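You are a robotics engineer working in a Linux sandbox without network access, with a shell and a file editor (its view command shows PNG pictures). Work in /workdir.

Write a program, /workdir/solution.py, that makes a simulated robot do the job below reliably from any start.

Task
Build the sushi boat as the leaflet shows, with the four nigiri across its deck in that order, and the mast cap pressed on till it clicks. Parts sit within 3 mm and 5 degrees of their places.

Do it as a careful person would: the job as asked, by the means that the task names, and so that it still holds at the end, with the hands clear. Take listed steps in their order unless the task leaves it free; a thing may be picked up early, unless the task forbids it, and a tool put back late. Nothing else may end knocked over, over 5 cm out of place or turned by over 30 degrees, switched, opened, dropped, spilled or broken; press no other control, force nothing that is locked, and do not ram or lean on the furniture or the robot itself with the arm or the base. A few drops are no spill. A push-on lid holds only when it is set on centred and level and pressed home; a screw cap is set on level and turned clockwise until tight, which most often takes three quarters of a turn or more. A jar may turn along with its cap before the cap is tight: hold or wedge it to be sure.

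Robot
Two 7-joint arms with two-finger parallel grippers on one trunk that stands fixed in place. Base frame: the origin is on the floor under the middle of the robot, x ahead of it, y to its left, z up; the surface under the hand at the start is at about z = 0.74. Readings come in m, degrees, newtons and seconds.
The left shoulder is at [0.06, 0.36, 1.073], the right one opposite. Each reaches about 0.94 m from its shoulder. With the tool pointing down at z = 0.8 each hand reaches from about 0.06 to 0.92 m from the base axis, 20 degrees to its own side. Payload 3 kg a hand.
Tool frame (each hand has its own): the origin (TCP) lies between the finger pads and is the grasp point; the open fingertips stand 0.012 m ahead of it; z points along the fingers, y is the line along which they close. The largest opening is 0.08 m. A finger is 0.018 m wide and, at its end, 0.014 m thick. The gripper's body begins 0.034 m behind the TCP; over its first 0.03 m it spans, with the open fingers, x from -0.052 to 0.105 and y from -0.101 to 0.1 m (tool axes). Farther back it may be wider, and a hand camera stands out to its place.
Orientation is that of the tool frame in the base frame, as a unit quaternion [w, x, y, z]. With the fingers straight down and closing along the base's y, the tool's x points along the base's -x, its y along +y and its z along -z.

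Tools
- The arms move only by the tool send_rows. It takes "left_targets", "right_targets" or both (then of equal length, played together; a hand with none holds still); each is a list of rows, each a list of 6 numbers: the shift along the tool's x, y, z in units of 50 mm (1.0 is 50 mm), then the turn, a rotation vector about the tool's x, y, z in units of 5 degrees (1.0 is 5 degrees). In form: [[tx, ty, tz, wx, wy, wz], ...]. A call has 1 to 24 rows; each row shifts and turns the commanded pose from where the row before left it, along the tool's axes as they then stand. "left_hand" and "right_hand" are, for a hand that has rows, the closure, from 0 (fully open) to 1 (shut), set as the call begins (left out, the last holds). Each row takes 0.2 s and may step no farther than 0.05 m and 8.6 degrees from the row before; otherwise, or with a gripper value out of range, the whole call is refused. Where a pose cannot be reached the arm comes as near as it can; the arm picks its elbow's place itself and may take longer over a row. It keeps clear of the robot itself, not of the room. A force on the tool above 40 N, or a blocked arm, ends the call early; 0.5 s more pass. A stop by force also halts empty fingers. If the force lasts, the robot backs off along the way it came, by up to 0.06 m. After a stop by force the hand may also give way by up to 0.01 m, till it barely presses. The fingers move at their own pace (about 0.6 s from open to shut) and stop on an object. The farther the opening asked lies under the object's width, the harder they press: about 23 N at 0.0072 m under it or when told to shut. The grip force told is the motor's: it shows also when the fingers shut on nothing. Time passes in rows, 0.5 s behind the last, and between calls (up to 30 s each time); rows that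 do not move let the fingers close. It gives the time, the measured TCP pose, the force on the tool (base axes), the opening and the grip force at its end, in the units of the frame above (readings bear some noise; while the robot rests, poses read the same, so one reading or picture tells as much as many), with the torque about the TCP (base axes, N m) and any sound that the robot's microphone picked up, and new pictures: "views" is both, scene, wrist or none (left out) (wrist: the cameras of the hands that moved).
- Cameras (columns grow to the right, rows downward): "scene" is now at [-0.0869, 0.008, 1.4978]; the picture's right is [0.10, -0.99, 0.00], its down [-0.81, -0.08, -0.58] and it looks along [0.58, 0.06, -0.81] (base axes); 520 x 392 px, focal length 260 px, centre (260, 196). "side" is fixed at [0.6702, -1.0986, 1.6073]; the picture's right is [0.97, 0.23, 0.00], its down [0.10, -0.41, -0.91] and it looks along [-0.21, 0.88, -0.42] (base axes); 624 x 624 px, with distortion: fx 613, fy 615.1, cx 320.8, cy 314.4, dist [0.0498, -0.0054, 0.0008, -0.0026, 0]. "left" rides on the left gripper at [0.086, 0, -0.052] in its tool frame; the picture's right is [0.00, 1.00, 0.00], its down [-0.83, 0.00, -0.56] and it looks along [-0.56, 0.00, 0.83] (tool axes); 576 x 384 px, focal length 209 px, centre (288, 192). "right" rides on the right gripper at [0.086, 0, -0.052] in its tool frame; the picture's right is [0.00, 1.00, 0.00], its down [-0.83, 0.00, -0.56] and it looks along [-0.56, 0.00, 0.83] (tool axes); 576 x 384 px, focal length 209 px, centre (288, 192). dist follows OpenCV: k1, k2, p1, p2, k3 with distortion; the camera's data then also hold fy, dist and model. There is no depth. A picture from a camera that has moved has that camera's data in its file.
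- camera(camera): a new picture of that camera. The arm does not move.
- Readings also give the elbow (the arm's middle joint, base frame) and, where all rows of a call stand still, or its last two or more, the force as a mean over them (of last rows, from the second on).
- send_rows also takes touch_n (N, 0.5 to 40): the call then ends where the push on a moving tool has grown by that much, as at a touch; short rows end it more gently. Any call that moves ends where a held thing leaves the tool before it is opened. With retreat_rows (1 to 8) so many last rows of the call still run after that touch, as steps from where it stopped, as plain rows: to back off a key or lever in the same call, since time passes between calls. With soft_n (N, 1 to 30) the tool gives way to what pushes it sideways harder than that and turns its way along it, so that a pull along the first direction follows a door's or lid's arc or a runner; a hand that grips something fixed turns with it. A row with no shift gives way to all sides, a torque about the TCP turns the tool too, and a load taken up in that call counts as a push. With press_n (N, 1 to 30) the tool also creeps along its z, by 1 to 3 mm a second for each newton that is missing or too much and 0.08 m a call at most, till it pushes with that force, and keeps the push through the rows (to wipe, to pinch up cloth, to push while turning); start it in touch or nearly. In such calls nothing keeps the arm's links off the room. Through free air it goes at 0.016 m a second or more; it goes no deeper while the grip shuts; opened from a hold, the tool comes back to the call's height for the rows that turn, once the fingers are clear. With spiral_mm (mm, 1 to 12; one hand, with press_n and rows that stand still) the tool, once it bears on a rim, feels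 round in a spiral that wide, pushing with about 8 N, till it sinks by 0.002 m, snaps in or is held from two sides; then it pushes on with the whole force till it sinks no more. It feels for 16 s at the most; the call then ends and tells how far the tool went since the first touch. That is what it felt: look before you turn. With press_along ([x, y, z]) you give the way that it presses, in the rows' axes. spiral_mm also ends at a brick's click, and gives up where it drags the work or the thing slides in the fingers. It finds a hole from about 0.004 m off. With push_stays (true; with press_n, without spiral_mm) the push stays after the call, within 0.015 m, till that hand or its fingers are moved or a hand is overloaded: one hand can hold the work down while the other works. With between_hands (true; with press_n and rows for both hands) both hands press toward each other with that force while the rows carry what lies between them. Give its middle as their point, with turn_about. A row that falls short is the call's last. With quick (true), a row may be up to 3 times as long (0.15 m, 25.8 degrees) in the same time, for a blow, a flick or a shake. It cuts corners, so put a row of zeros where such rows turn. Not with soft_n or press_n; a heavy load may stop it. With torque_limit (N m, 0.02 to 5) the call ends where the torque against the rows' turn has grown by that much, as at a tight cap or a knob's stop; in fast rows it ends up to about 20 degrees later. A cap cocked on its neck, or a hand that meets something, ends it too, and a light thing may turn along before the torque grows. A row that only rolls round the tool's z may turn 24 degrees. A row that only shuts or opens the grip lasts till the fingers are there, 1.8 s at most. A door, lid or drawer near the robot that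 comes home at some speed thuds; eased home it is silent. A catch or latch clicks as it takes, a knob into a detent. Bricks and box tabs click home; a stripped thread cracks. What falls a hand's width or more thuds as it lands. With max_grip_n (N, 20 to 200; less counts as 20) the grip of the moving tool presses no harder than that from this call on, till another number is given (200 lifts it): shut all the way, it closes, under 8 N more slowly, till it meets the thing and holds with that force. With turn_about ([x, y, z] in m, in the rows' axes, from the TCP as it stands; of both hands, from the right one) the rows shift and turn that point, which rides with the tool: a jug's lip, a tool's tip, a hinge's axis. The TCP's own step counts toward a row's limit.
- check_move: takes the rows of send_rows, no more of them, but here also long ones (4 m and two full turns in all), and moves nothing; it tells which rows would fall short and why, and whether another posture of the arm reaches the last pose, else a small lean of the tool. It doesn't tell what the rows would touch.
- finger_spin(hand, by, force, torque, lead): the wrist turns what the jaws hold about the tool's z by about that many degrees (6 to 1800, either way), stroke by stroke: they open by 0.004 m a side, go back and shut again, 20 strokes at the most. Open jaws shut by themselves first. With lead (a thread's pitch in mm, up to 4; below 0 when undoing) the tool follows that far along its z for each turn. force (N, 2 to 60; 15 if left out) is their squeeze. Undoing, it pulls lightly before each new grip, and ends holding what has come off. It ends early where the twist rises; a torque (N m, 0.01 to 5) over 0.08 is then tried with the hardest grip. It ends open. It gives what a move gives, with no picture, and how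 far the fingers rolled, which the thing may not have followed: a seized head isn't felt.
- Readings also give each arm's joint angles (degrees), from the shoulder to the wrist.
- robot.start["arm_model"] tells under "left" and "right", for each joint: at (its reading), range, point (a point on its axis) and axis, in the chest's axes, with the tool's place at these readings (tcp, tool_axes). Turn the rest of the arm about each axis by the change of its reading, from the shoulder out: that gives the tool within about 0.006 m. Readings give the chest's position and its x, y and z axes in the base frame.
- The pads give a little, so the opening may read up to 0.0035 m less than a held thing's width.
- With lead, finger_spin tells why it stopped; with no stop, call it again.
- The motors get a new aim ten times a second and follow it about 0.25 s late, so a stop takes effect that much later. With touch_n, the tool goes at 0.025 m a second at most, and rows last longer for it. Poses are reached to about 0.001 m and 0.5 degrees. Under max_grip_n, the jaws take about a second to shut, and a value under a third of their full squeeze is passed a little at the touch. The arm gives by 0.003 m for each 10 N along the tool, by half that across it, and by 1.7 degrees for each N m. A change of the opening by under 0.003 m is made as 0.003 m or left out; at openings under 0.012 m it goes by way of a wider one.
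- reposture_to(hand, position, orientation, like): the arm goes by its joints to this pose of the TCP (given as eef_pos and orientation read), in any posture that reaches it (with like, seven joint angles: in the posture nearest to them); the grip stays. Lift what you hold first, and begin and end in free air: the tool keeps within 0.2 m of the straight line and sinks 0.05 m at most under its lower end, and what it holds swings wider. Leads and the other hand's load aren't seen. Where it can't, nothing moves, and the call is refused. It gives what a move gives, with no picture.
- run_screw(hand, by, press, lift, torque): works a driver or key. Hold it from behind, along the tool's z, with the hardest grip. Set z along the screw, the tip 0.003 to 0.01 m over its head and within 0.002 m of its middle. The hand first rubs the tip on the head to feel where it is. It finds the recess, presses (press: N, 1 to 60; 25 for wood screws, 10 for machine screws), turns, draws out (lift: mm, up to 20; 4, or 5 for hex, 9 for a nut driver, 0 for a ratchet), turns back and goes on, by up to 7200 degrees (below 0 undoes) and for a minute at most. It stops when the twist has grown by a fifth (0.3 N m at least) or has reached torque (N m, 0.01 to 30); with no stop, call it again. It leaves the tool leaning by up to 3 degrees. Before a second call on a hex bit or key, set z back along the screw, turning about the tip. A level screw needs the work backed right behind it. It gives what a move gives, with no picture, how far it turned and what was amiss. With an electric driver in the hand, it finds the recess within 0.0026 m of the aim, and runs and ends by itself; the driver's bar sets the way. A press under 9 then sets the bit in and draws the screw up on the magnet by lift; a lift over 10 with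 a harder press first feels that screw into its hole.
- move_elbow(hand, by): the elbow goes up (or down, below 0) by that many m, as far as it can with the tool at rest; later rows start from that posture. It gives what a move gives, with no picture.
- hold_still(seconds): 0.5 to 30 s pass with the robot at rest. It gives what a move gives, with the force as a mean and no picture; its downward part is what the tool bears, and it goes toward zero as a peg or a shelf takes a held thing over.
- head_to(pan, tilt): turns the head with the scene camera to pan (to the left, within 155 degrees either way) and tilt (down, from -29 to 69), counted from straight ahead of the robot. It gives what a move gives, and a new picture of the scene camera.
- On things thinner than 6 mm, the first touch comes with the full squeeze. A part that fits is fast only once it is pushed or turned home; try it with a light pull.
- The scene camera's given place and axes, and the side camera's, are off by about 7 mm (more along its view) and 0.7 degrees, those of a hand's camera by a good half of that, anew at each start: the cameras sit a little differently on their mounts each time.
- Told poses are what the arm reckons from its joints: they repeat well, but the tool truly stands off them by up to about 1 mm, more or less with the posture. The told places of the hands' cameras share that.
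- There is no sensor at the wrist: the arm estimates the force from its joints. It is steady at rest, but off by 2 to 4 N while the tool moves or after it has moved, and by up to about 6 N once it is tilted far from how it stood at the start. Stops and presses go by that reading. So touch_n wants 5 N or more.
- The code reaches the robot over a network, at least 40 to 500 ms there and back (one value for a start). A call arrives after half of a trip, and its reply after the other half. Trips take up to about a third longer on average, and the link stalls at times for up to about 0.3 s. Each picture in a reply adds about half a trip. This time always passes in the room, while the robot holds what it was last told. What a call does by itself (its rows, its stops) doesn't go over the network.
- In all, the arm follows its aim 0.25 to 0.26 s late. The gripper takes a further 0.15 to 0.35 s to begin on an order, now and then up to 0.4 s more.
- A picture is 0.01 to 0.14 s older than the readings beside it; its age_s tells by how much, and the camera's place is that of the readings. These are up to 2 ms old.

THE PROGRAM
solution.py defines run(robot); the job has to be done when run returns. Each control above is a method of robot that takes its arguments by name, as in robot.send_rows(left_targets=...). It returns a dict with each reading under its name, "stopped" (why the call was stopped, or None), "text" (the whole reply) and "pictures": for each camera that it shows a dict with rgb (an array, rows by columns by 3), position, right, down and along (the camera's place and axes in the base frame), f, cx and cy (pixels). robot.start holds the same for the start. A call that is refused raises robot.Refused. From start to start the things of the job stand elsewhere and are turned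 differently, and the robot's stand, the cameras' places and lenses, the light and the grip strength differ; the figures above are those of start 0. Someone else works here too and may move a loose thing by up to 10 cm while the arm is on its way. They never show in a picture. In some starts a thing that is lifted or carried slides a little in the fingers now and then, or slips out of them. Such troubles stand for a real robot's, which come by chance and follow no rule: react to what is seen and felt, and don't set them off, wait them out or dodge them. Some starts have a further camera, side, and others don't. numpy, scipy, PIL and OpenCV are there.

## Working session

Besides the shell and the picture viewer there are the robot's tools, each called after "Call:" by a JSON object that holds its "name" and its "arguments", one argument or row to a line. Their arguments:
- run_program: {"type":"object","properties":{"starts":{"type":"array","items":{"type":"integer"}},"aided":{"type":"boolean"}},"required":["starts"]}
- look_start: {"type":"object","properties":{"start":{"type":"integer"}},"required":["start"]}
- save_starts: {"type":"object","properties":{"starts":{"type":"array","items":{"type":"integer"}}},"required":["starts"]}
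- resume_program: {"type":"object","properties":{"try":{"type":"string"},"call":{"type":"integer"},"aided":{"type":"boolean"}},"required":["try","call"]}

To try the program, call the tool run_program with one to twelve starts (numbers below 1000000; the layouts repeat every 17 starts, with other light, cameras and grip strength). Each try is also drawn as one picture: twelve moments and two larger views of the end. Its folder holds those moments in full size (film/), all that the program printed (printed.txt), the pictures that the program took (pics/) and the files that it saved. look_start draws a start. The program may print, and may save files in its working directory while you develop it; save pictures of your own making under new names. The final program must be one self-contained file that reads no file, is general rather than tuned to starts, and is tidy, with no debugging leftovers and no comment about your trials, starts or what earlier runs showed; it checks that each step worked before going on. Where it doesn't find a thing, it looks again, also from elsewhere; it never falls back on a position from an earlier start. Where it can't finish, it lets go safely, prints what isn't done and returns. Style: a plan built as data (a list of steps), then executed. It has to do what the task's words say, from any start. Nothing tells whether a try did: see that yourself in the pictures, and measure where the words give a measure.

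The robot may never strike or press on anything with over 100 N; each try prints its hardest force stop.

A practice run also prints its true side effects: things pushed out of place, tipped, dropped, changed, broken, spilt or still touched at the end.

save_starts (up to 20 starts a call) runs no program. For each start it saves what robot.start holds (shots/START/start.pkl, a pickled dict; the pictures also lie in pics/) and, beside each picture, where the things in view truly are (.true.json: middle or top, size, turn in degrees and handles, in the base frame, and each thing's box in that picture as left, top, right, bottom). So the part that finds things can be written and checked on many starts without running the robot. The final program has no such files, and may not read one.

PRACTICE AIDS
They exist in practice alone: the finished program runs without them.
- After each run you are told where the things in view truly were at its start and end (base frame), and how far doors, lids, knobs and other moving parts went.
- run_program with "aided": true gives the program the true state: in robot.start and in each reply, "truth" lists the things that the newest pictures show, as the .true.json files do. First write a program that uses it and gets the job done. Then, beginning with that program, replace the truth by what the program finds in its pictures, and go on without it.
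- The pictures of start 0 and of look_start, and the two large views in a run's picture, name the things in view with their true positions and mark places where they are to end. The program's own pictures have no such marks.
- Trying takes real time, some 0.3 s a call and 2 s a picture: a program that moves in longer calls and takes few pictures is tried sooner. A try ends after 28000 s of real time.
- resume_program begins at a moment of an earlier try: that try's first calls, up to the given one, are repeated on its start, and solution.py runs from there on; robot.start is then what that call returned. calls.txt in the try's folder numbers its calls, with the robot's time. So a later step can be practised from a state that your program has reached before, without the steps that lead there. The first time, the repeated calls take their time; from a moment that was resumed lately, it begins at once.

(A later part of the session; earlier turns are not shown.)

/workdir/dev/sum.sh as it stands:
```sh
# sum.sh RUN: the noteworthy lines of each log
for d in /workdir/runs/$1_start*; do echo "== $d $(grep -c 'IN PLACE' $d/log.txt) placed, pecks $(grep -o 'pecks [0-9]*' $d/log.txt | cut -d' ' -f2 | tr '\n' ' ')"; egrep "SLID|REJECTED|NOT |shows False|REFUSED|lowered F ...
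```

Call:
{"name": "run_program", "arguments": {
  "starts": [119,123,124,125,127,129,131,132],
  "aided": true
}}

```text
start 119: the program ran to its end; ended at 1377 s after 783 calls; force stops 0; side effects: none; picture: runs/045_start119/film.png
truly, at the start (base frame, m): boat hull middle [0.5, 0.017, 0.782], turned -89.0 degrees; bamboo deck middle [0.332, -0.029, 0.754], turned 92.0 degrees; boat cabin middle [0.508, 0.307, 0.763], turned -22.0 degrees; cabin roof middle [0.614, 0.463, 0.756], turned -170.0 degrees; boat railing middle [0.362, -0.233, 0.752], turned 115.0 degrees; boat railing middle [0.353, -0.342, 0.752], turned -180.0 degrees; boat mast middle [0.475, -0.335, 0.834], turned -90.0 degrees; boat sail middle [0.56, -0.297, 0.809], turned -90.0 degrees; tuna nigiri middle [0.271, 0.404, 0.753], turned -174.0 degrees; omelette nigiri middle [0.36, 0.448, 0.759], turned -171.0 degrees; prawn nigiri middle [0.584, 0.318, 0.753], turned -128.0 degrees; mackerel nigiri middle [0.528, 0.384, 0.753], turned -113.0 degrees; mast cap middle [0.613, -0.232, 0.749], turned 76.0 degrees; sushi boat leaflet middle [0.786, 0.045, 0.873], turned -100.0 degrees; sushi slate middle [0.354, 0.309, 0.746], turned -90.0 degrees
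truly, at the end (base frame, m): boat hull middle [0.5, 0.017, 0.782], turned -89.0 degrees; bamboo deck middle [0.499, 0.063, 0.794], turned -89.0 degrees; boat cabin middle [0.496, 0.211, 0.815], turned -89.0 degrees; cabin roof middle [0.496, 0.211, 0.846], turned 91.0 degrees; boat railing middle [0.438, 0.062, 0.804], turned 91.0 degrees; boat railing middle [0.561, 0.064, 0.804], turned -89.0 degrees; boat mast middle [0.502, -0.097, 0.87], turned 91.0 degrees; boat sail middle [0.502, -0.096, 0.903], turned -89.0 degrees; tuna nigiri middle [0.498, 0.132, 0.805], turned -89.0 degrees; omelette nigiri middle [0.498, 0.087, 0.805], turned 91.0 degrees; prawn nigiri middle [0.5, 0.04, 0.805], turned -89.0 degrees; mackerel nigiri middle [0.5, -0.007, 0.805], turned 91.0 degrees; mast cap middle [0.502, -0.097, 0.965], turned 5.0 degrees; sushi slate middle [0.354, 0.309, 0.746], turned -90.0 degrees
192 Setback: found no free way
220 Setback: the arm fell short
539 Setback: found no free way
cpu 213 s, 220 pictures

start 123: the program ran to its end; ended at 1287 s after 688 calls; force stops 0; side effects: none; picture: runs/045_start123/film.png
truly, at the start (base frame, m): boat hull middle [0.636, 0.089, 0.782], turned -93.0 degrees; bamboo deck middle [0.434, 0.07, 0.754], turned -83.0 degrees; boat cabin middle [0.557, 0.577, 0.763], turned -139.0 degrees; cabin roof middle [0.601, 0.37, 0.756], turned -103.0 degrees; boat railing middle [0.5, -0.167, 0.752], turned 100.0 degrees; boat railing middle [0.44, -0.234, 0.752], turned 96.0 degrees; boat mast middle [0.575, -0.285, 0.834], turned -90.0 degrees; boat sail middle [0.66, -0.247, 0.809], turned -90.0 degrees; tuna nigiri middle [0.677, 0.496, 0.753], turned -172.0 degrees; omelette nigiri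 middle [0.706, 0.379, 0.753], turned 63.0 degrees; prawn nigiri middle [0.465, 0.206, 0.753], turned -100.0 degrees; mackerel nigiri middle [0.458, 0.335, 0.765], turned -6.0 degrees; sushi slate middle [0.462, 0.351, 0.746], turned -85.0 degrees
truly, at the end (base frame, m): boat hull middle [0.636, 0.089, 0.782], turned -93.0 degrees; bamboo deck middle [0.638, 0.135, 0.794], turned -93.0 degrees; boat cabin middle [0.645, 0.283, 0.815], turned 177.0 degrees; cabin roof middle [0.645, 0.283, 0.846], turned -3.0 degrees; boat railing middle [0.577, 0.138, 0.804], turned 87.0 degrees; boat railing middle [0.699, 0.131, 0.804], turned 87.0 degrees; boat mast middle [0.63, -0.025, 0.87], turned -93.0 degrees; boat sail middle [0.631, -0.025, 0.903], turned -93.0 degrees; tuna nigiri middle [0.641, 0.203, 0.805], turned 87.0 degrees; omelette nigiri middle [0.639, 0.158, 0.805], turned 87.0 degrees; prawn nigiri middle [0.637, 0.111, 0.805], turned -93.0 degrees; mackerel nigiri middle [0.635, 0.067, 0.805], turned 87.0 degrees; sushi slate middle [0.462, 0.351, 0.746], turned -85.0 degrees
cpu 189 s, 198 pictures

start 124: the program ran to its end; ended at 1252 s after 720 calls; force stops 1, the hardest at 47 N; side effects: none; picture: runs/045_start124/film.png
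truly, at the start (base frame, m): boat hull middle [0.624, -0.015, 0.782], turned -84.0 degrees; bamboo deck middle [0.442, -0.02, 0.754], turned -90.0 degrees; boat cabin middle [0.476, 0.426, 0.763], turned -113.0 degrees; cabin roof middle [0.627, 0.317, 0.756], turned 95.0 degrees; boat railing middle [0.413, -0.302, 0.752], turned -54.0 degrees; boat railing middle [0.371, -0.083, 0.752], turned 87.0 degrees; boat mast middle [0.575, -0.385, 0.834], turned -90.0 degrees; boat sail middle [0.66, -0.347, 0.809], turned -90.0 degrees; tuna nigiri middle [0.58, 0.253, 0.753], turned -91.0 degrees; omelette nigiri middle [0.457, 0.269, 0.765], turned -176.0 degrees; prawn nigiri middle [0.362, 0.227, 0.753], turned -10.0 degrees; mackerel nigiri middle [0.667, 0.401, 0.753], turned 179.0 degrees; mast cap middle [0.505, -0.399, 0.749], turned 41.0 degrees; sushi slate middle [0.434, 0.227, 0.746], turned -93.0 degrees; sushi boat leaflet middle [0.874, -0.032, 0.873], turned -94.0 degrees
truly, at the end (base frame, m): boat hull middle [0.623, -0.015, 0.782], turned -84.0 degrees; bamboo deck middle [0.618, 0.031, 0.794], turned -84.0 degrees; boat cabin middle [0.602, 0.178, 0.815], turned 96.0 degrees; cabin roof middle [0.602, 0.177, 0.846], turned 6.0 degrees; boat railing middle [0.557, 0.024, 0.804], turned 96.0 degrees; boat railing middle [0.68, 0.038, 0.804], turned 96.0 degrees; boat mast middle [0.637, -0.128, 0.87], turned -174.0 degrees; boat sail middle [0.637, -0.129, 0.903], turned -83.0 degrees; tuna nigiri middle [0.61, 0.101, 0.805], turned 96.0 degrees; omelette nigiri middle [0.616, 0.055, 0.805], turned -84.0 degrees; prawn nigiri middle [0.62, 0.009, 0.805], turned -83.0 degrees; mackerel nigiri middle [0.626, -0.038, 0.805], turned 96.0 degrees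; mast cap middle [0.637, -0.128, 0.965], turned 132.0 degrees; sushi slate middle [0.434, 0.227, 0.746], turned -93.0 degrees
432 Setback: stopped (left hand): the held thing left the tool; the commanded pose is now the measured one
541 Setback: stopped in row 3 (left hand): the force on the tool passed its limit at 47 N (the readings are from after the stop); the commanded pose is now the measured one
589 Setback: stopped (left hand): the held thing left the tool; the commanded pose is now the measured one
791 moved: prawn 14 at 790.7
cpu 176 s, 216 pictures

start 125: the program ran to its end; ended at 2147 s after 1026 calls; force stops 0; side effects: none; picture: runs/045_start125/film.png
truly, at the start (base frame, m): boat hull middle [0.607, -0.034, 0.782], turned -93.0 degrees; bamboo deck middle [0.446, -0.011, 0.754], turned -86.0 degrees; boat cabin middle [0.687, 0.36, 0.763], turned 136.0 degrees; cabin roof middle [0.604, 0.269, 0.756], turned -74.0 degrees; boat railing middle [0.407, -0.296, 0.752], turned -105.0 degrees; boat railing middle [0.477, -0.305, 0.752], turned -78.0 degrees; boat mast middle [0.575, -0.385, 0.834], turned -90.0 degrees; boat sail middle [0.66, -0.347, 0.809], turned -90.0 degrees; tuna nigiri middle [0.395, 0.165, 0.76], turned 102.0 degrees; omelette nigiri middle [0.434, 0.371, 0.763], turned 161.0 degrees; prawn nigiri middle [0.381, 0.273, 0.753], turned 6.0 degrees; mackerel nigiri middle [0.614, 0.44, 0.753], turned 94.0 degrees; mast cap middle [0.729, -0.105, 0.749], turned -156.0 degrees; sushi slate middle [0.445, 0.248, 0.746], turned -82.0 degrees; sushi boat leaflet middle [0.879, 0.058, 0.873], turned -90.0 degrees
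truly, at the end (base frame, m): boat hull middle [0.607, -0.034, 0.782], turned -93.0 degrees; bamboo deck middle [0.609, 0.011, 0.794], turned -92.0 degrees; boat cabin middle [0.616, 0.16, 0.815], turned -3.0 degrees; cabin roof middle [0.616, 0.16, 0.846], turned 177.0 degrees; boat railing middle [0.548, 0.015, 0.804], turned -92.0 degrees; boat railing middle [0.671, 0.008, 0.804], turned 87.0 degrees; boat mast middle [0.602, -0.148, 0.87], turned 177.0 degrees; boat sail middle [0.601, -0.149, 0.903], turned -92.0 degrees; tuna nigiri middle [0.612, 0.081, 0.805], turned 88.0 degrees; omelette nigiri middle [0.61, 0.034, 0.805], turned 87.0 degrees; prawn nigiri middle [0.608, -0.011, 0.805], turned -93.0 degrees; mackerel nigiri middle [0.606, -0.057, 0.805], turned -93.0 degrees; mast cap middle [0.602, -0.148, 0.965], turned -42.0 degrees; sushi slate middle [0.445, 0.248, 0.746], turned -82.0 degrees
1323 Setback: the mackerel has slipped
1484 moved: mackerel 416 at 1483.6
cpu 274 s, 287 pictures

start 127: the program ran to its end; ended at 1301 s after 794 calls; force stops 0; side effects: none; picture: runs/045_start127/film.png
truly, at the start (base frame, m): boat hull middle [0.625, 0.108, 0.782], turned 87.0 degrees; bamboo deck middle [0.453, 0.06, 0.754], turned -93.0 degrees; boat cabin middle [0.714, 0.416, 0.763], turned 43.0 degrees; cabin roof middle [0.583, 0.539, 0.756], turned -123.0 degrees; boat railing middle [0.376, 0.067, 0.752], turned 91.0 degrees; boat railing middle [0.535, -0.331, 0.752], turned -177.0 degrees; boat mast middle [0.575, -0.235, 0.834], turned -90.0 degrees; boat sail middle [0.66, -0.197, 0.809], turned -90.0 degrees; tuna nigiri middle [0.55, 0.453, 0.753], turned 22.0 degrees; omelette nigiri middle [0.48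, 0.55, 0.765], turned 66.0 degrees; prawn nigiri middle [0.359, 0.364, 0.754], turned 132.0 degrees; mackerel nigiri middle [0.392, 0.486, 0.76], turned -124.0 degrees; mast cap middle [0.447, -0.143, 0.749], turned 44.0 degrees; sushi slate middle [0.446, 0.441, 0.746], turned -100.0 degrees
truly, at the end (base frame, m): boat hull middle [0.625, 0.108, 0.782], turned 87.0 degrees; bamboo deck middle [0.622, 0.063, 0.794], turned -93.0 degrees; boat cabin middle [0.614, -0.086, 0.815], turned -3.0 degrees; cabin roof middle [0.614, -0.086, 0.846], turned 87.0 degrees; boat railing middle [0.684, 0.059, 0.804], turned 87.0 degrees; boat railing middle [0.561, 0.066, 0.804], turned 87.0 degrees; boat mast middle [0.631, 0.222, 0.87], turned -93.0 degrees; boat sail middle [0.631, 0.223, 0.903], turned -93.0 degrees; tuna nigiri middle [0.618, -0.006, 0.805], turned 87.0 degrees; omelette nigiri middle [0.621, 0.041, 0.805], turned 87.0 degrees; prawn nigiri middle [0.623, 0.085, 0.805], turned -93.0 degrees; mackerel nigiri middle [0.626, 0.132, 0.805], turned 87.0 degrees; sushi slate middle [0.447, 0.442, 0.746], turned -100.0 degrees
cpu 183 s, 231 pictures

start 129: the program ran to its end; ended at 1387 s after 808 calls; force stops 0; side effects: none; picture: runs/045_start129/film.png
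truly, at the start (base frame, m): boat hull middle [0.555, 0.074, 0.782], turned -90.0 degrees; bamboo deck middle [0.397, 0.109, 0.754], turned 92.0 degrees; boat cabin middle [0.56, 0.353, 0.763], turned 10.0 degrees; cabin roof middle [0.533, 0.514, 0.756], turned 99.0 degrees; boat railing middle [0.361, -0.234, 0.752], turned -58.0 degrees; boat railing middle [0.677, -0.033, 0.752], turned -97.0 degrees; boat mast middle [0.525, -0.285, 0.834], turned -90.0 degrees; boat sail middle [0.61, -0.247, 0.809], turned -90.0 degrees; tuna nigiri middle [0.463, 0.365, 0.761], turned 62.0 degrees; omelette nigiri middle [0.633, 0.467, 0.753], turned -32.0 degrees; prawn nigiri middle [0.379, 0.356, 0.765], turned 121.0 degrees; mackerel nigiri middle [0.348, 0.466, 0.753], turned 13.0 degrees; mast cap middle [0.35, -0.039, 0.749], turned 179.0 degrees; sushi slate middle [0.402, 0.355, 0.746], turned -97.0 degrees; sushi boat leaflet middle [0.842, 0.134, 0.873], turned -99.0 degrees
truly, at the end (base frame, m): boat hull middle [0.555, 0.074, 0.782], turned -90.0 degrees; bamboo deck middle [0.555, 0.12, 0.794], turned -90.0 degrees; boat cabin middle [0.555, 0.268, 0.815], turned -90.0 degrees; cabin roof middle [0.555, 0.268, 0.846], turned -180.0 degrees; boat railing middle [0.493, 0.121, 0.804], turned 90.0 degrees; boat railing middle [0.617, 0.12, 0.804], turned 90.0 degrees; boat mast middle [0.555, -0.04, 0.87], turned -90.0 degrees; boat sail middle [0.555, -0.04, 0.903], turned -90.0 degrees; tuna nigiri middle [0.555, 0.189, 0.805], turned 90.0 degrees; omelette nigiri middle [0.555, 0.143, 0.805], turned -90.0 degrees; prawn nigiri middle [0.555, 0.098, 0.805], turned 90.0 degrees; mackerel nigiri middle [0.555, 0.052, 0.805], turned 90.0 degrees; mast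 cap middle [0.555, -0.04, 0.965], turned 115.0 degrees; sushi slate middle [0.402, 0.355, 0.746], turned -97.0 degrees
894 Setback: a finger met something at the mackerel
1249 moved: cap 102 at 1248.8
cpu 206 s, 225 pictures

start 131: the program ran to its end; ended at 1412 s after 780 calls; force stops 0; side effects: none; picture: runs/045_start131/film.png
truly, at the start (base frame, m): boat hull middle [0.505, 0.024, 0.782], turned -90.0 degrees; bamboo deck middle [0.343, 0.052, 0.754], turned -97.0 degrees; boat cabin middle [0.635, 0.281, 0.763], turned -43.0 degrees; cabin roof middle [0.61, 0.47, 0.756], turned -8.0 degrees; boat railing middle [0.326, -0.152, 0.752], turned -56.0 degrees; boat railing middle [0.368, -0.353, 0.752], turned 50.0 degrees; boat mast middle [0.475, -0.335, 0.834], turned -90.0 degrees; boat sail middle [0.56, -0.297, 0.809], turned -90.0 degrees; tuna nigiri middle [0.385, 0.34, 0.765], turned 83.0 degrees; omelette nigiri middle [0.3, 0.361, 0.76], turned -127.0 degrees; prawn nigiri middle [0.29, 0.262, 0.753], turned -3.0 degrees; mackerel nigiri middle [0.464, 0.366, 0.753], turned -50.0 degrees; mast cap middle [0.635, -0.03, 0.749], turned -165.0 degrees; sushi slate middle [0.36, 0.3, 0.746], turned -90.0 degrees; sushi boat leaflet middle [0.775, -0.046, 0.873], turned -92.0 degrees
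truly, at the end (base frame, m): boat hull middle [0.505, 0.024, 0.782], turned -90.0 degrees; bamboo deck middle [0.505, 0.07, 0.794], turned 90.0 degrees; boat cabin middle [0.505, 0.218, 0.815], turned 90.0 degrees; cabin roof middle [0.505, 0.219, 0.846], turned 90.0 degrees; boat railing middle [0.566, 0.071, 0.804], turned 90.0 degrees; boat railing middle [0.443, 0.071, 0.804], turned 90.0 degrees; boat mast middle [0.505, -0.09, 0.87], turned 90.0 degrees; boat sail middle [0.505, -0.089, 0.903], turned -90.0 degrees; tuna nigiri middle [0.505, 0.138, 0.805], turned 90.0 degrees; omelette nigiri middle [0.505, 0.092, 0.805], turned 90.0 degrees; prawn nigiri middle [0.504, 0.048, 0.805], turned 90.0 degrees; mackerel nigiri middle [0.506, 0.002, 0.805], turned -89.0 degrees; mast cap middle [0.505, -0.09, 0.965], turned 5.0 degrees; sushi slate middle [0.36, 0.3, 0.746], turned -90.0 degrees
608 Setback: stopped in row 3 (left hand): the arm was blocked (arm near the robot's body); the commanded pose is now the measured one
626 Setback: found no free way
663 Setback: found no free way
735 Setback: stopped in row 5 (right hand): the held thing left the tool; the commanded pose is now the measured one
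cpu 268 s, 208 pictures

start 132: the program ran to its end; ended at 2104 s after 1078 calls; force stops 0; side effects: none; picture: runs/045_start132/film.png
truly, at the start (base frame, m): boat hull middle [0.531, 0.057, 0.782], turned -94.0 degrees; bamboo deck middle [0.351, 0.06, 0.754], turned -79.0 degrees; boat cabin middle [0.449, 0.476, 0.763], turned 77.0 degrees; cabin roof middle [0.658, 0.438, 0.756], turned -173.0 degrees; boat railing middle [0.635, -0.357, 0.752], turned 28.0 degrees; boat railing middle [0.388, -0.263, 0.752], turned 110.0 degrees; boat mast middle [0.475, -0.285, 0.834], turned -90.0 degrees; boat sail middle [0.56, -0.247, 0.809], turned -90.0 degrees; tuna nigiri middle [0.431, 0.332, 0.753], turned -43.0 degrees; omelette nigiri middle [0.283, 0.282, 0.753], turned -178.0 degrees; prawn nigiri middle [0.607, 0.346, 0.753], turned -40.0 degrees; mackerel nigiri middle [0.354, 0.501, 0.753], turned 17.0 degrees; mast cap middle [0.341, -0.109, 0.749], turned 92.0 degrees; sushi slate middle [0.351, 0.321, 0.746], turned -92.0 degrees; sushi boat leaflet middle [0.788, 0.026, 0.873], turned -95.0 degrees
truly, at the end (base frame, m): boat hull middle [0.531, 0.057, 0.782], turned -94.0 degrees; bamboo deck middle [0.535, 0.104, 0.794], turned -94.0 degrees; boat cabin middle [0.546, 0.251, 0.815], turned 175.0 degrees; cabin roof middle [0.546, 0.251, 0.846], turned -95.0 degrees; boat railing middle [0.596, 0.098, 0.804], turned 86.0 degrees; boat railing middle [0.474, 0.108, 0.804], turned 86.0 degrees; boat mast middle [0.523, -0.056, 0.87], turned 176.0 degrees; boat sail middle [0.522, -0.056, 0.903], turned -94.0 degrees; tuna nigiri middle [0.54, 0.172, 0.805], turned 86.0 degrees; omelette nigiri middle [0.537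, 0.126, 0.805], turned -94.0 degrees; prawn nigiri middle [0.533, 0.08, 0.805], turned -94.0 degrees; mackerel nigiri middle [0.529, 0.034, 0.805], turned -94.0 degrees; mast cap middle [0.523, -0.056, 0.965], turned -83.0 degrees; sushi slate middle [0.351, 0.321, 0.746], turned -92.0 degrees
741 Setback: the tuna has slipped
1351 Setback: the prawn has slipped
1504 moved: prawn 329 at 1503.8
1936 moved: cap 58 at 1935.5
cpu 291 s, 284 pictures
```

```bash
cd /workdir; bash dev/sum.sh 045 150 16
```

```text
== /workdir/runs/045_start119 20 placed, pecks 1 1 1 1 1 1 1 1 1 1 1 1 1 1 
 227.9 REFUSED reposture_to it found no way there; nothing moved
 230.8 REFUSED reposture_to it found no way there; nothing moved
 232.7 REFUSED reposture_to it found no way there; nothing moved
 270.1  #28 railing  held 0.56 err[1.1 0.6 0.0] SLID 0.93 [-0.9 -0.3 4.0 -0.6 0.0 0.5] err[0.9 0.7 -4.1]
 588.4 REFUSED reposture_to it found no way there; nothing moved
 588.4 REFUSED reposture_to it found no way there; nothing moved
 753.0  #85 omelette  held 0.17 err[0.7 1.1 1.2] SLID 0.88 [-0.6 0.3 1.8 0.8 2.3 0.1] err[0.4 0.7 -0.6]
== /workdir/runs/045_start123 20 placed, pecks 1 1 1 1 1 1 1 1 1 1 1 1 1 
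== /workdir/runs/045_start124 20 placed, pecks 1 1 1 1 1 1 1 1 1 1 1 1 1 
 127.4  #15 deck  held 0.19 err[0.2 0.5 5.9] SLID 0.84 [0.0 0.5 3.3 -1.2 1.3 0.1] err[0.6 -0.3 0.5]
 431.5   stop: stopped (left hand): the held thing left the tool; the comma heard thud F [0.9 0.2 -0.7]
 603.8  #77 tuna  held 0.54 err[0.4 0.5 2.5] SLID 0.91 [-1.7 -0.2 2.1 0.4 -2.8 -0.0] err[0.2 -0.3 -0.3]
 758.0  #96 prawn  held 0.48 err[-1.1 0.1 0.2] SLID 0.65 [0.1 -0.0 0.3 0.2 20.1 0.0] err[-4.0 0.5 -2.1]
 841.1  #104 prawn  held 0.24 err[0.0 0.2 1.2] SLID 0.80 [-1.7 -0.1 2.1 -0.2 0.6 0.0] err[0.2 -1.5 -0.9]
 974.7 TRUTH mast cap moved [2.0 -2.0 0.0]
== /workdir/runs/045_start125 25 placed, pecks 1 1 1 1 1 1 1 1 1 1 1 1 1 1 1 1 1 1 1 1 
 274.3  #31 railing  held 0.58 err[0.4 0.7 0.7] SLID 1.00 [-0.3 0.3 2.9 0.1 0.1 -0.1] err[0.1 1.1 -2.2]
 702.9  #73 tuna  held 0.16 err[0.6 -0.4 -0.4] SLID 0.83 [-2.6 -0.2 1.0 0.0 1.5 0.1] err[3.0 -0.6 -1.4]
 750.0 NOT IN PLACE tuna
 777.1 NOT IN PLACE tuna
 806.4 NOT IN PLACE tuna
 836.3 NOT IN PLACE tuna
1204.6  #113 prawn  held 0.38 err[0.6 0.4 6.1] SLID 0.92 [-1.1 -0.0 5.6 -0.0 0.9 -0.0] err[0.5 0.3 0.4]
1310.5   stop: None heard thud F [0.5 1.6 -1.9]
1355.0  #125 spot mackerel 3 views NOT FOUND
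1386.2  #126 spot mackerel 4 views NOT FOUND
1934.9   lowered False pecks 1 at [-0.0 0.1 18.0 0.1 -0.3 0.5]
1962.6   lowered False pecks 1 at [0.1 -0.0 17.9 0.2 -0.1 0.2]
1990.3   lowered False pecks 1 at [0.1 0.1 17.6 -0.1 0.2 0.0]
2017.6   lowered False pecks 1 at [-0.1 0.4 17.8 0.3 -0.0 -0.1]
2048.2 NOT IN PLACE cap
== /workdir/runs/045_start127 20 placed, pecks 1 1 1 1 1 1 1 1 1 1 1 1 1 1 1 1 1 1 
 203.8  #26 railing  held 0.34 err[1.1 -0.6 0.0] SLID 0.95 [-1.0 -0.6 5.4 0.6 -0.9 0.2] err[-0.1 0.1 -5.4]
 236.1   lowered False pecks 1 at [-0.4 0.0 19.5 -0.2 -0.2 0.0]
 262.6   lowered False pecks 1 at [-0.6 -0.5 19.7 -0.3 0.1 0.1]
 280.6  #45 railing  held 0.56 err[1.0 0.5 -4.8] SLID 0.96 [-0.6 0.7 -3.5 -0.7 -0.6 -0.1] err[0.3 1.3 -1.3]
 494.6  #74 roof  held 0.14 err[-0.0 0.2 4.2] SLID 0.83 [-0.0 -0.0 3.8 -0.0 -0.3 -0.2] err[-0.0 0.2 0.4]
 725.8  #104 prawn  held 0.54 err[1.5 0.7 0.3] SLID 0.92 [0.8 -0.1 0.0 0.2 2.6 0.0] err[0.7 -0.2 1.0]
 889.7  #117 mackerel  held 0.27 err[1.3 2.1 -0.0] SLID 0.99 [0.6 0.1 1.5 0.3 5.0 0.2] err[0.7 0.7 -1.4]
1142.4   lowered False pecks 1 at [0.3 0.3 17.3 0.3 -0.2 -0.4]
1144.8 REFUSED reposture_to it found no way there; nothing moved
1177.2   lowered False pecks 1 at [0.2 -0.4 17.3 -0.1 -0.0 -0.1]
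1203.2   lowered False pecks 1 at [0.2 -0.1 17.5 -0.1 -0.2 -0.1]
== /workdir/runs/045_start129 20 placed, pecks 1 1 1 1 1 1 1 1 1 1 1 1 1 1 1 
 670.0  #77 tuna  held 0.26 err[-1.2 0.5 1.7] SLID 0.78 [-0.3 0.1 2.1 -0.1 0.8 -0.1] err[-1.0 0.3 -0.4]
1026.3  #115 mackerel  held 0.26 err[-0.8 0.8 -0.8] SLID 0.62 [-0.5 0.1 -0.4 -0.5 0.7 -0.0] err[-0.7 0.3 -0.4]
1221.6 TRUTH mast cap moved [65.0 -80.0 0.0]
1221.6   shows False v202 0.00 col-0.212
== /workdir/runs/045_start131 20 placed, pecks 1 1 1 1 1 1 1 1 1 1 1 1 1 1 
 268.2 REFUSED reposture_to it found no way there; nothing moved
 270.1 REFUSED reposture_to it found no way there; nothing moved
 271.5 REFUSED reposture_to it found no way there; nothing moved
 616.4 REFUSED reposture_to it found no way there; nothing moved
 616.4 REFUSED reposture_to it found no way there; nothing moved
 617.9 REFUSED reposture_to it found no way there; nothing moved
 619.4 REFUSED reposture_to it found no way there; nothing moved
 619.4 REFUSED reposture_to it found no way there; nothing moved
 619.4 REFUSED reposture_to it found no way there; nothing moved
 622.9 REFUSED reposture_to it found no way there; nothing moved
 622.9 REFUSED reposture_to it found no way there; nothing moved
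 624.1 REFUSED reposture_to it found no way there; nothing moved
 652.3 REFUSED reposture_to it found no way there; nothing moved
 654.2 REFUSED reposture_to it found no way there; nothing moved
 655.5 REFUSED reposture_to it found no way there; nothing moved
 657.0 REFUSED reposture_to it found no way there; nothing moved
== /workdir/runs/045_start132 20 placed, pecks 1 1 1 1 1 1 1 1 1 1 1 1 1 1 1 1 1 
 575.5 TRUTH tuna nigiri moved [25.0 0.0 0.0]
 728.1  #75 tuna  held 0.43 err[-0.6 0.5 0.4] SLID 0.95 [-0.0 -0.1 -0.8 0.4 2.0 0.1] err[-0.9 -0.1 0.8]
 843.0  #80 tuna  held 0.29 err[0.2 -0.4 -0.3] SLID 0.91 [-0.2 -0.1 -0.7 -0.1 1.2 0.1] err[0.1 -0.7 0.3]
 925.6  #84 tuna  held 0.33 err[0.0 0.5 0.8] SLID 0.92 [-0.3 -0.0 1.1 -0.4 0.5 -0.0] err[0.0 0.2 -0.3]
1095.5  #96 omelette  held 0.37 err[-0.3 0.4 0.2] SLID 0.94 [0.2 0.2 0.1 1.2 1.1 0.0] err[-0.1 0.7 -0.1]
1379.9  #115 spot prawn 3 views NOT FOUND
1417.2  #116 spot prawn 4 views NOT FOUND
1653.9  #129 mackerel  held 0.25 err[-0.5 0.3 12.6] SLID 0.86 [-4.9 -0.1 11.9 -0.1 -0.4 0.3] err[0.1 0.3 -0.2]
1909.9 TRUTH mast cap moved [51.0 26.0 0.0]
1909.9   shows False v261 0.00 col-0.213
```

```bash
cd /workdir; awk '$1>395 && $1<640' runs/045_start124/log.txt | cut -c1-170
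```

```text
 410.4  #58 spot roof 3 views ratio0.86 sup0.56 moved1 err[0.2 0.8 0.9] yaw-0.4 tilt0/0
 410.4   shows True v76 0.71 col0.160
 410.4 GRASP roof
 419.9   shows True v77 0.58 col0.143
 428.7  #59 roof  held 0.67 err[0.0 1.0 0.3] yaw-0.1 tilt0/0
 428.7   gap53.6 force34.8 in hand [-0.4 -0.0 -0.5 0.0 -0.0 0.0]
 428.7 INSERT roof call 241
 431.5   stop: stopped (left hand): the held thing left the tool; the comma heard thud F [0.9 0.2 -0.7]
 431.5 PRINT Setback: stopped (left hand): the held thing left the tool; the commanded pose is now the measured one
 431.5 RECOVER
 432.3  #60 roof ASKEW gap0.0 held 0.08 err[-1.0 0.7 101.5] yaw0.0 tilt0/0
 432.3 SHED roof gap0.0
 436.6 SEARCH roof
 460.9  #61 spot roof 4 views ratio0.93 sup0.63 moved0 err[-0.6 0.7 0.7] yaw0.3 tilt0/0
 460.9 APPROACH roof left cost1.0 w54 open66 lean0 [0.0 0.0 13.3] call 258
 475.2  #62 spot roof 3 views ratio0.87 sup0.55 moved0 err[-0.6 0.7 0.7] yaw0.2 tilt0/0
 475.2   shows True v87 0.69 col0.177
 475.2 GRASP roof
 484.3   shows True v88 0.58 col0.131
 493.0  #63 roof  held 0.68 err[0.4 0.7 -0.1] yaw0.5 tilt0/0
 493.0   gap53.6 force35.1 in hand [-0.2 -0.1 0.1 0.0 -0.0 0.0]
 493.0 INSERT roof call 276
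 504.5  #64 roof  held 0.77 err[0.5 0.2 0.4] yaw0.8 tilt1/0
 504.5  #65 hull  0.80>0.82  [0.1 -0.0 -0.1 0.1 0.2 -0.0] err[0.8 0.9 0.0] yaw0.5 tilt0/0
 507.2  #66 roof  held 0.79 err[0.3 0.4 -0.1] yaw0.6 tilt0/0
 507.2  #67 hull  0.79>0.82  [-0.0 -0.0 -0.1 0.1 0.2 -0.0] err[0.8 0.9 -0.0] yaw0.5 tilt0/0
 512.5  #68 roof  held 0.78 err[0.2 1.1 -0.0] yaw0.5 tilt0/0
 512.5  #69 hull  0.79>0.84  [0.0 0.0 -0.6 0.3 0.1 0.0] err[0.8 1.0 -0.4] yaw0.5 tilt0/0
 519.0   touch [0.3 -0.4 14.4] F [-0.3 -0.1 -0.3] [1.2 0.0 -0.4]
 519.8  #70 roof  held 0.81 err[0.4 -0.0 0.8] yaw0.5 tilt0/0
 522.1   touch [0.6 -0.7 13.6] F [1.3 -0.4 -0.3] [1.0 -0.8 1.4]
 522.9  #71 roof  held 0.73 err[0.6 0.8 -0.2] yaw0.5 tilt0/0
 522.9   lowered True pecks 1 at [-0.5 0.7 -0.0 0.0 0.3 0.0]
 522.9 RELEASE roof F [1.0 -0.9 1.4]
 534.1  #72 hull  0.86>0.88  [-0.1 0.1 0.0 0.0 0.1 0.0] err[0.7 1.1 0.1] yaw0.5 tilt0/0
 534.1  #73 roof  0.52>0.65  [0.1 -0.7 -0.3 -0.7 0.2 0.3] err[0.0 1.1 0.4] yaw-0.2 tilt1/0
 534.1   shows True v100 0.65 col0.211
 534.1 IN PLACE roof
 534.1 APPROACH tuna left cost3.1 w60 open66 lean10 [-0.2 0.0 17.3] call 305
 541.3   stop: stopped in row 3 (left hand): the force on the tool passed i heard None F [-0.8 0.3 4.1]
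 541.3 PRINT Setback: stopped in row 3 (left hand): the force on the tool passed its limit at 47 N (the readings are from after the stop); the commanded pose is now the m
 541.3 RECOVER
 543.5 APPROACH tuna left cost3.2 w60 open72 lean30 [2.5 0.0 20.6] call 309
 557.2  #74 spot tuna 3 views ratio0.61 sup0.81 moved0 err[-0.2 -0.2 0.6] yaw-0.4 tilt0/0
 557.2   shows True v103 0.70 col0.130
 557.2 GRASP tuna
 566.6   shows True v104 0.85 col0.143
 580.9   squeezed 59.7/2.2
 584.7  #75 tuna  held 0.79 err[-0.2 -0.7 0.4] yaw0.4 tilt1/0
 584.7   gap59.7 force2.6 in hand [0.2 -0.0 -0.4 0.0 -0.0 -0.0]
 584.7 INSERT tuna call 333
 588.7   stop: stopped (left hand): the held thing left the tool; the comma heard None F [1.4 -1.5 -0.8]
 588.7 PRINT Setback: stopped (left hand): the held thing left the tool; the commanded pose is now the measured one
 588.7 RECOVER
 589.5  #76 tuna  held 0.72 err[0.0 -0.6 2.0] yaw0.5 tilt1/0
 591.7 INSERT tuna call 337
 603.8  #77 tuna  held 0.54 err[0.4 0.5 2.5] yaw0.5 tilt0/1 SLID 0.91 [-1.7 -0.2 2.1 0.4 -2.8 -0.0] err[0.2 -0.3 -0.3] yaw0.7 tilt3/1
 603.8  #78 hull  0.84>0.84  [-0.2 -0.4 0.1 0.1 0.0 -0.0] err[0.5 0.7 0.1] yaw0.5 tilt0/0
 609.6  #79 tuna  held 0.80 err[-0.4 0.1 -0.6] yaw0.3 tilt0/3
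 609.6  #80 hull  0.84>0.84  [-0.0 0.0 0.0 0.1 0.0 -0.0] err[0.4 0.7 0.1] yaw0.4 tilt0/0
 614.8  #81 tuna  held 0.70 err[-0.4 -0.1 -0.8] yaw0.7 tilt0/3
 614.8  #82 hull  0.83>0.83  [-0.0 0.0 0.0 0.1 0.0 -0.0] err[0.4 0.7 0.2] yaw0.4 tilt0/0
 620.9   lowered True pecks 1 at [-0.3 -0.3 0.0 -0.1 0.4 -0.2]
 620.9 RELEASE tuna F [1.5 -2.2 2.4]
 632.0  #83 hull  0.92>0.86  [-0.2 -0.2 0.3 0.1 -0.0 -0.1] err[0.2 0.5 0.4] yaw0.4 tilt0/0
 632.0  #84 tuna  0.68>0.74  [-0.3 0.7 0.1 -0.0 0.0 -0.4] err[0.2 -0.6 0.4] yaw-0.0 tilt0/0
 632.0   shows True v115 0.74 col0.213
 632.0 IN PLACE tuna
 632.0 APPROACH omelette left cost0.0 w60 open78 lean0 [-0.0 0.0 17.3] call 366
```

```bash
cd /workdir; sed -n '300,312p' runs/045_start124/calls.txt | cut -c1-420; ls runs/045_start124 | head -20
```

```text
300 528.3 s send_rows
301 529.1 s send_rows
302 530.8 s send_rows
303 531.7 s send_rows
304 533.3 s send_rows
305 534.1 s send_rows
306 537.6 s send_rows
307 540.2 s reposture_to
308 541.3 s send_rows
309 543.5 s send_rows
310 545.9 s send_rows
311 550.3 s reposture_to
312 551.5 s send_rows
calls.txt
film
film.png
log.txt
pics
printed.txt
rec.pkl
solution.py
views00.pkl
views01.pkl
views02.pkl
views03.pkl
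```

```bash
cd /workdir; awk '$1>1880' runs/045_start125/log.txt | cut -c1-150 | grep -v "hull" | head -90
```

```text
1880.3  #167 spot cap 3 views ratio0.96 sup0.34 moved6 err[0.7 -0.3 -0.2] yaw-14.2 tilt85/85
1880.3   shows True v252 0.29 col0.228
1880.3 GRASP cap
1888.8   shows True v253 0.30 col0.265
1898.6  #168 cap  held 0.34 err[0.3 -0.1 -0.5] yaw-15.2 tilt85/85
1898.6   gap17.1 force27.1 in hand [-0.5 -0.1 0.8 0.0 0.0 0.0]
1898.6 INSERT cap call 901
1910.5  #169 cap  held 0.24 err[1.2 -1.1 1.1] yaw14.8 tilt0/5
1910.5  #171 sail  0.24>0.87  [-1.0 -1.8 -0.0 0.1 -0.2 -0.2] err[0.2 0.8 -0.4] yaw-0.3 tilt0/0
1917.5  #172 cap  held 0.27 err[0.9 -0.9 1.3] yaw15.0 tilt0/5
1917.5  #174 sail  0.82>0.81  [-0.1 0.1 -0.0 -0.0 -0.1 0.0] err[0.3 0.5 -0.4] yaw-0.3 tilt0/0
1924.4  #175 cap  held 0.25 err[0.6 -0.6 1.6] yaw14.5 tilt0/5
1924.4  #177 sail  0.78>0.88  [0.1 0.5 0.0 -0.0 -0.1 0.0] err[0.3 0.7 -0.5] yaw-0.2 tilt0/0
1932.0   touch [-0.4 1.0 17.2] F [-1.8 -4.9 -1.0] [-1.7 -4.2 -1.5]
1933.1  #178 cap  held 0.22 err[0.5 -0.8 0.6] yaw15.1 tilt1/4
1934.9   lowered False pecks 1 at [-0.0 0.1 18.0 0.1 -0.3 0.5]
1938.1  #179 cap  held 0.21 err[0.5 -0.6 0.9] yaw15.1 tilt1/4
1938.1  #181 sail  0.59>0.69  [0.6 -0.3 -0.1 0.0 -0.0 -0.0] err[0.3 1.6 -0.4] yaw-0.4 tilt0/0
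1945.1  #182 cap  held 0.29 err[0.2 -0.9 1.1] yaw14.4 tilt1/5
1945.1  #184 sail  0.75>0.85  [-0.2 -0.1 -0.0 0.0 -0.1 0.1] err[0.2 0.7 -0.4] yaw-0.3 tilt1/0
1952.1  #185 cap  held 0.24 err[0.4 -0.7 1.1] yaw14.9 tilt1/4
1952.1  #187 sail  0.65>0.77  [0.0 0.5 0.0 -0.0 -0.1 0.1] err[0.3 0.5 -0.3] yaw-0.2 tilt1/0
1959.8   touch [-0.1 -0.1 17.3] F [-1.4 -4.0 -1.2] [-1.8 -4.6 -0.9]
1960.8  #188 cap  held 0.28 err[0.6 -1.0 1.0] yaw15.0 tilt1/5
1962.6   lowered False pecks 1 at [0.1 -0.0 17.9 0.2 -0.1 0.2]
1965.8  #189 cap  held 0.22 err[0.6 -0.1 1.1] yaw15.0 tilt1/4
1965.8  #191 sail  0.51>0.78  [-0.2 -1.0 0.0 0.1 -0.1 -0.0] err[0.6 1.4 -0.4] yaw-0.2 tilt1/0
1972.7  #192 cap  held 0.30 err[0.8 -1.1 1.4] yaw14.4 tilt0/5
1972.7  #194 sail  0.85>0.83  [0.2 0.2 -0.0 -0.0 0.0 -0.0] err[0.4 0.8 -0.3] yaw-0.2 tilt1/0
1979.7  #195 cap  held 0.24 err[1.0 -1.0 1.1] yaw14.9 tilt0/5
1979.7  #197 sail  0.72>0.83  [0.0 0.5 0.0 -0.0 -0.1 0.0] err[0.5 0.4 -0.3] yaw-0.2 tilt1/0
1987.3   touch [0.3 0.1 16.8] F [-1.8 -4.7 -0.9] [-2.0 -4.5 -0.9]
1988.5  #198 cap  held 0.24 err[0.4 -0.6 0.6] yaw14.9 tilt1/4
1990.3   lowered False pecks 1 at [0.1 0.1 17.6 -0.1 0.2 0.0]
1993.5  #199 cap  held 0.19 err[0.7 -1.2 0.9] yaw14.9 tilt1/5
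1993.5  #201 sail  0.58>0.78  [0.2 1.2 0.0 -0.1 0.1 -0.0] err[0.3 2.8 -0.3] yaw-0.3 tilt1/0
2000.4  #202 cap  held 0.22 err[0.9 -0.7 1.0] yaw14.9 tilt0/5
2000.4  #204 sail  0.79>0.69  [-0.1 0.4 -0.0 -0.0 -0.1 0.0] err[0.4 2.7 -0.3] yaw-0.3 tilt1/0
2007.2  #205 cap  held 0.26 err[0.8 -0.5 1.0] yaw14.6 tilt1/5
2007.2  #207 sail  0.51>0.84  [-0.4 -1.7 -0.1 0.0 -0.1 -0.0] err[0.3 0.2 -0.4] yaw-0.3 tilt1/0
2014.7   touch [-0.1 0.1 17.4] F [-1.6 -4.6 -2.2] [-1.7 -6.0 0.8]
2015.8  #208 cap  held 0.24 err[1.2 -1.3 0.9] yaw14.6 tilt1/4
2017.6   lowered False pecks 1 at [-0.1 0.4 17.8 0.3 -0.0 -0.1]
2020.8  #209 cap  held 0.22 err[0.9 -0.2 1.1] yaw14.6 tilt1/5
2020.8  #211 sail  0.64>0.77  [0.6 -0.2 -0.1 0.0 0.0 0.0] err[0.4 1.3 -0.5] yaw-0.3 tilt1/0
2024.4  #212 cap  held 0.22 err[1.2 -0.9 1.0] yaw14.6 tilt1/5
2024.4  #214 sail  0.77>0.76  [-0.3 0.1 -0.0 -0.0 -0.0 0.1] err[0.5 0.5 -0.5] yaw-0.1 tilt1/0
2031.2  #215 cap  held 0.22 err[0.7 -1.2 1.0] yaw14.6 tilt1/5
2031.2  #217 sail  0.67>0.76  [-0.0 0.6 0.0 -0.0 -0.1 0.1] err[0.6 0.4 -0.5] yaw-0.1 tilt1/0
2039.6   touch [0.4 0.1 9.0] F [-1.6 -5.1 -1.0] [-1.2 -5.2 0.4]
2040.7  #218 cap  held 0.20 err[0.8 -0.7 1.4] yaw15.0 tilt1/5
2040.7   lowered True pecks 1 at [0.3 0.3 1.4 0.2 -0.0 0.1]
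2040.7 RELEASE cap F [-1.2 -5.2 0.6]
2048.2  #220 sail  0.00>1.00  [1.2 -0.0 -0.1 -0.0 0.1 -0.0] err[0.9 2.0 -0.6] yaw-0.3 tilt1/0
2048.2  #221 cap  0.21>0.43  [-0.7 0.8 -6.4 -0.6 0.0 -0.4] err[-1.6 1.6 -6.6] yaw39.3 tilt1/0
2048.2   shows True v276 0.43 col0.149
2048.2 NOT IN PLACE cap
2067.2  #223 sail  0.38>0.37  [0.2 -0.2 -0.0 0.0 -0.1 0.1] err[0.9 -0.3 0.1] yaw-0.1 tilt1/0
2067.2  #224 cap  0.13>0.18  [-0.1 -0.0 -0.1 -0.0 -0.0 0.0] err[-1.1 -1.5 0.5] yaw39.9 tilt1/0
2067.2   shows True v279 0.18 col0.115
2067.2 IN PLACE cap
2082.9  #226 sail  0.49>0.60  [-0.3 -0.2 0.6 -0.2 0.7 -0.2] err[0.9 -0.6 0.4] yaw-0.3 tilt0/0
2082.9  #227 cap  0.18>0.35  [1.4 1.0 -0.9 -0.8 0.4 0.3] err[1.0 -0.3 -0.1] yaw39.9 tilt1/0
2082.9   shows True v282 0.35 col0.141
2082.9 IN PLACE cap
2095.4   touch [0.1 0.5 8.1] F [0.2 -2.0 -1.5] [-0.3 -2.3 0.7]
2098.2 press 12 [602.3 -148.8 991.6] 
2101.1   stop: None heard snap F [1.1 -2.1 19.1]
2101.1 press 18 [603.2 -148.7 990.2] snap
2103.6 INSPECT call 1010
2135.9  #229 mackerel  0.64>0.68  [0.0 -0.7 -0.1 -0.0 0.0 -0.2] err[0.4 -0.7 0.1] yaw0.1 tilt0/0
2135.9   shows True v286 0.68 col0.206
2135.9 IN PLACE mackerel
2135.9  #231 prawn  0.68>0.69  [-0.1 -0.7 0.1 -0.0 -0.0 -0.1] err[0.4 -0.7 0.2] yaw0.3 tilt0/0
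2135.9   shows True v286 0.69 col0.186
2135.9 IN PLACE prawn
2135.9  #233 omelette  0.50>0.64  [0.0 -1.2 0.3 0.0 -0.0 -0.1] err[0.6 -0.3 0.7] yaw0.3 tilt0/0
2135.9   shows True v286 0.64 col0.194
2135.9 IN PLACE omelette
2135.9  #235 tuna  0.62>0.70  [-0.6 -0.3 0.2 0.0 -0.0 0.6] err[0.2 -0.5 0.4] yaw-0.1 tilt0/0
2135.9   shows True v286 0.70 col0.217
2135.9 IN PLACE tuna
2135.9  #237 roof  0.76>0.79  [-0.0 0.9 -0.5 -0.3 0.0 -0.0] err[0.4 0.6 0.4] yaw0.3 tilt0/0
2135.9   shows True v286 0.79 col0.257
2135.9 IN PLACE roof
2135.9  #239 other railing  0.77>0.81  [-0.4 0.6 -1.5 -0.1 0.1 0.4] err[-0.4 0.3 -0.6] yaw-0.3 tilt0/0
2135.9   shows True v286 0.81 col0.132
2135.9 IN PLACE other railing
2135.9  #241 railing  0.79>0.84  [0.5 -0.4 -1.6 0.2 -1.2 -0.1] err[0.6 0.7 -0.7] yaw0.3 tilt1/0
2135.9   shows True v286 0.84 col0.160
```

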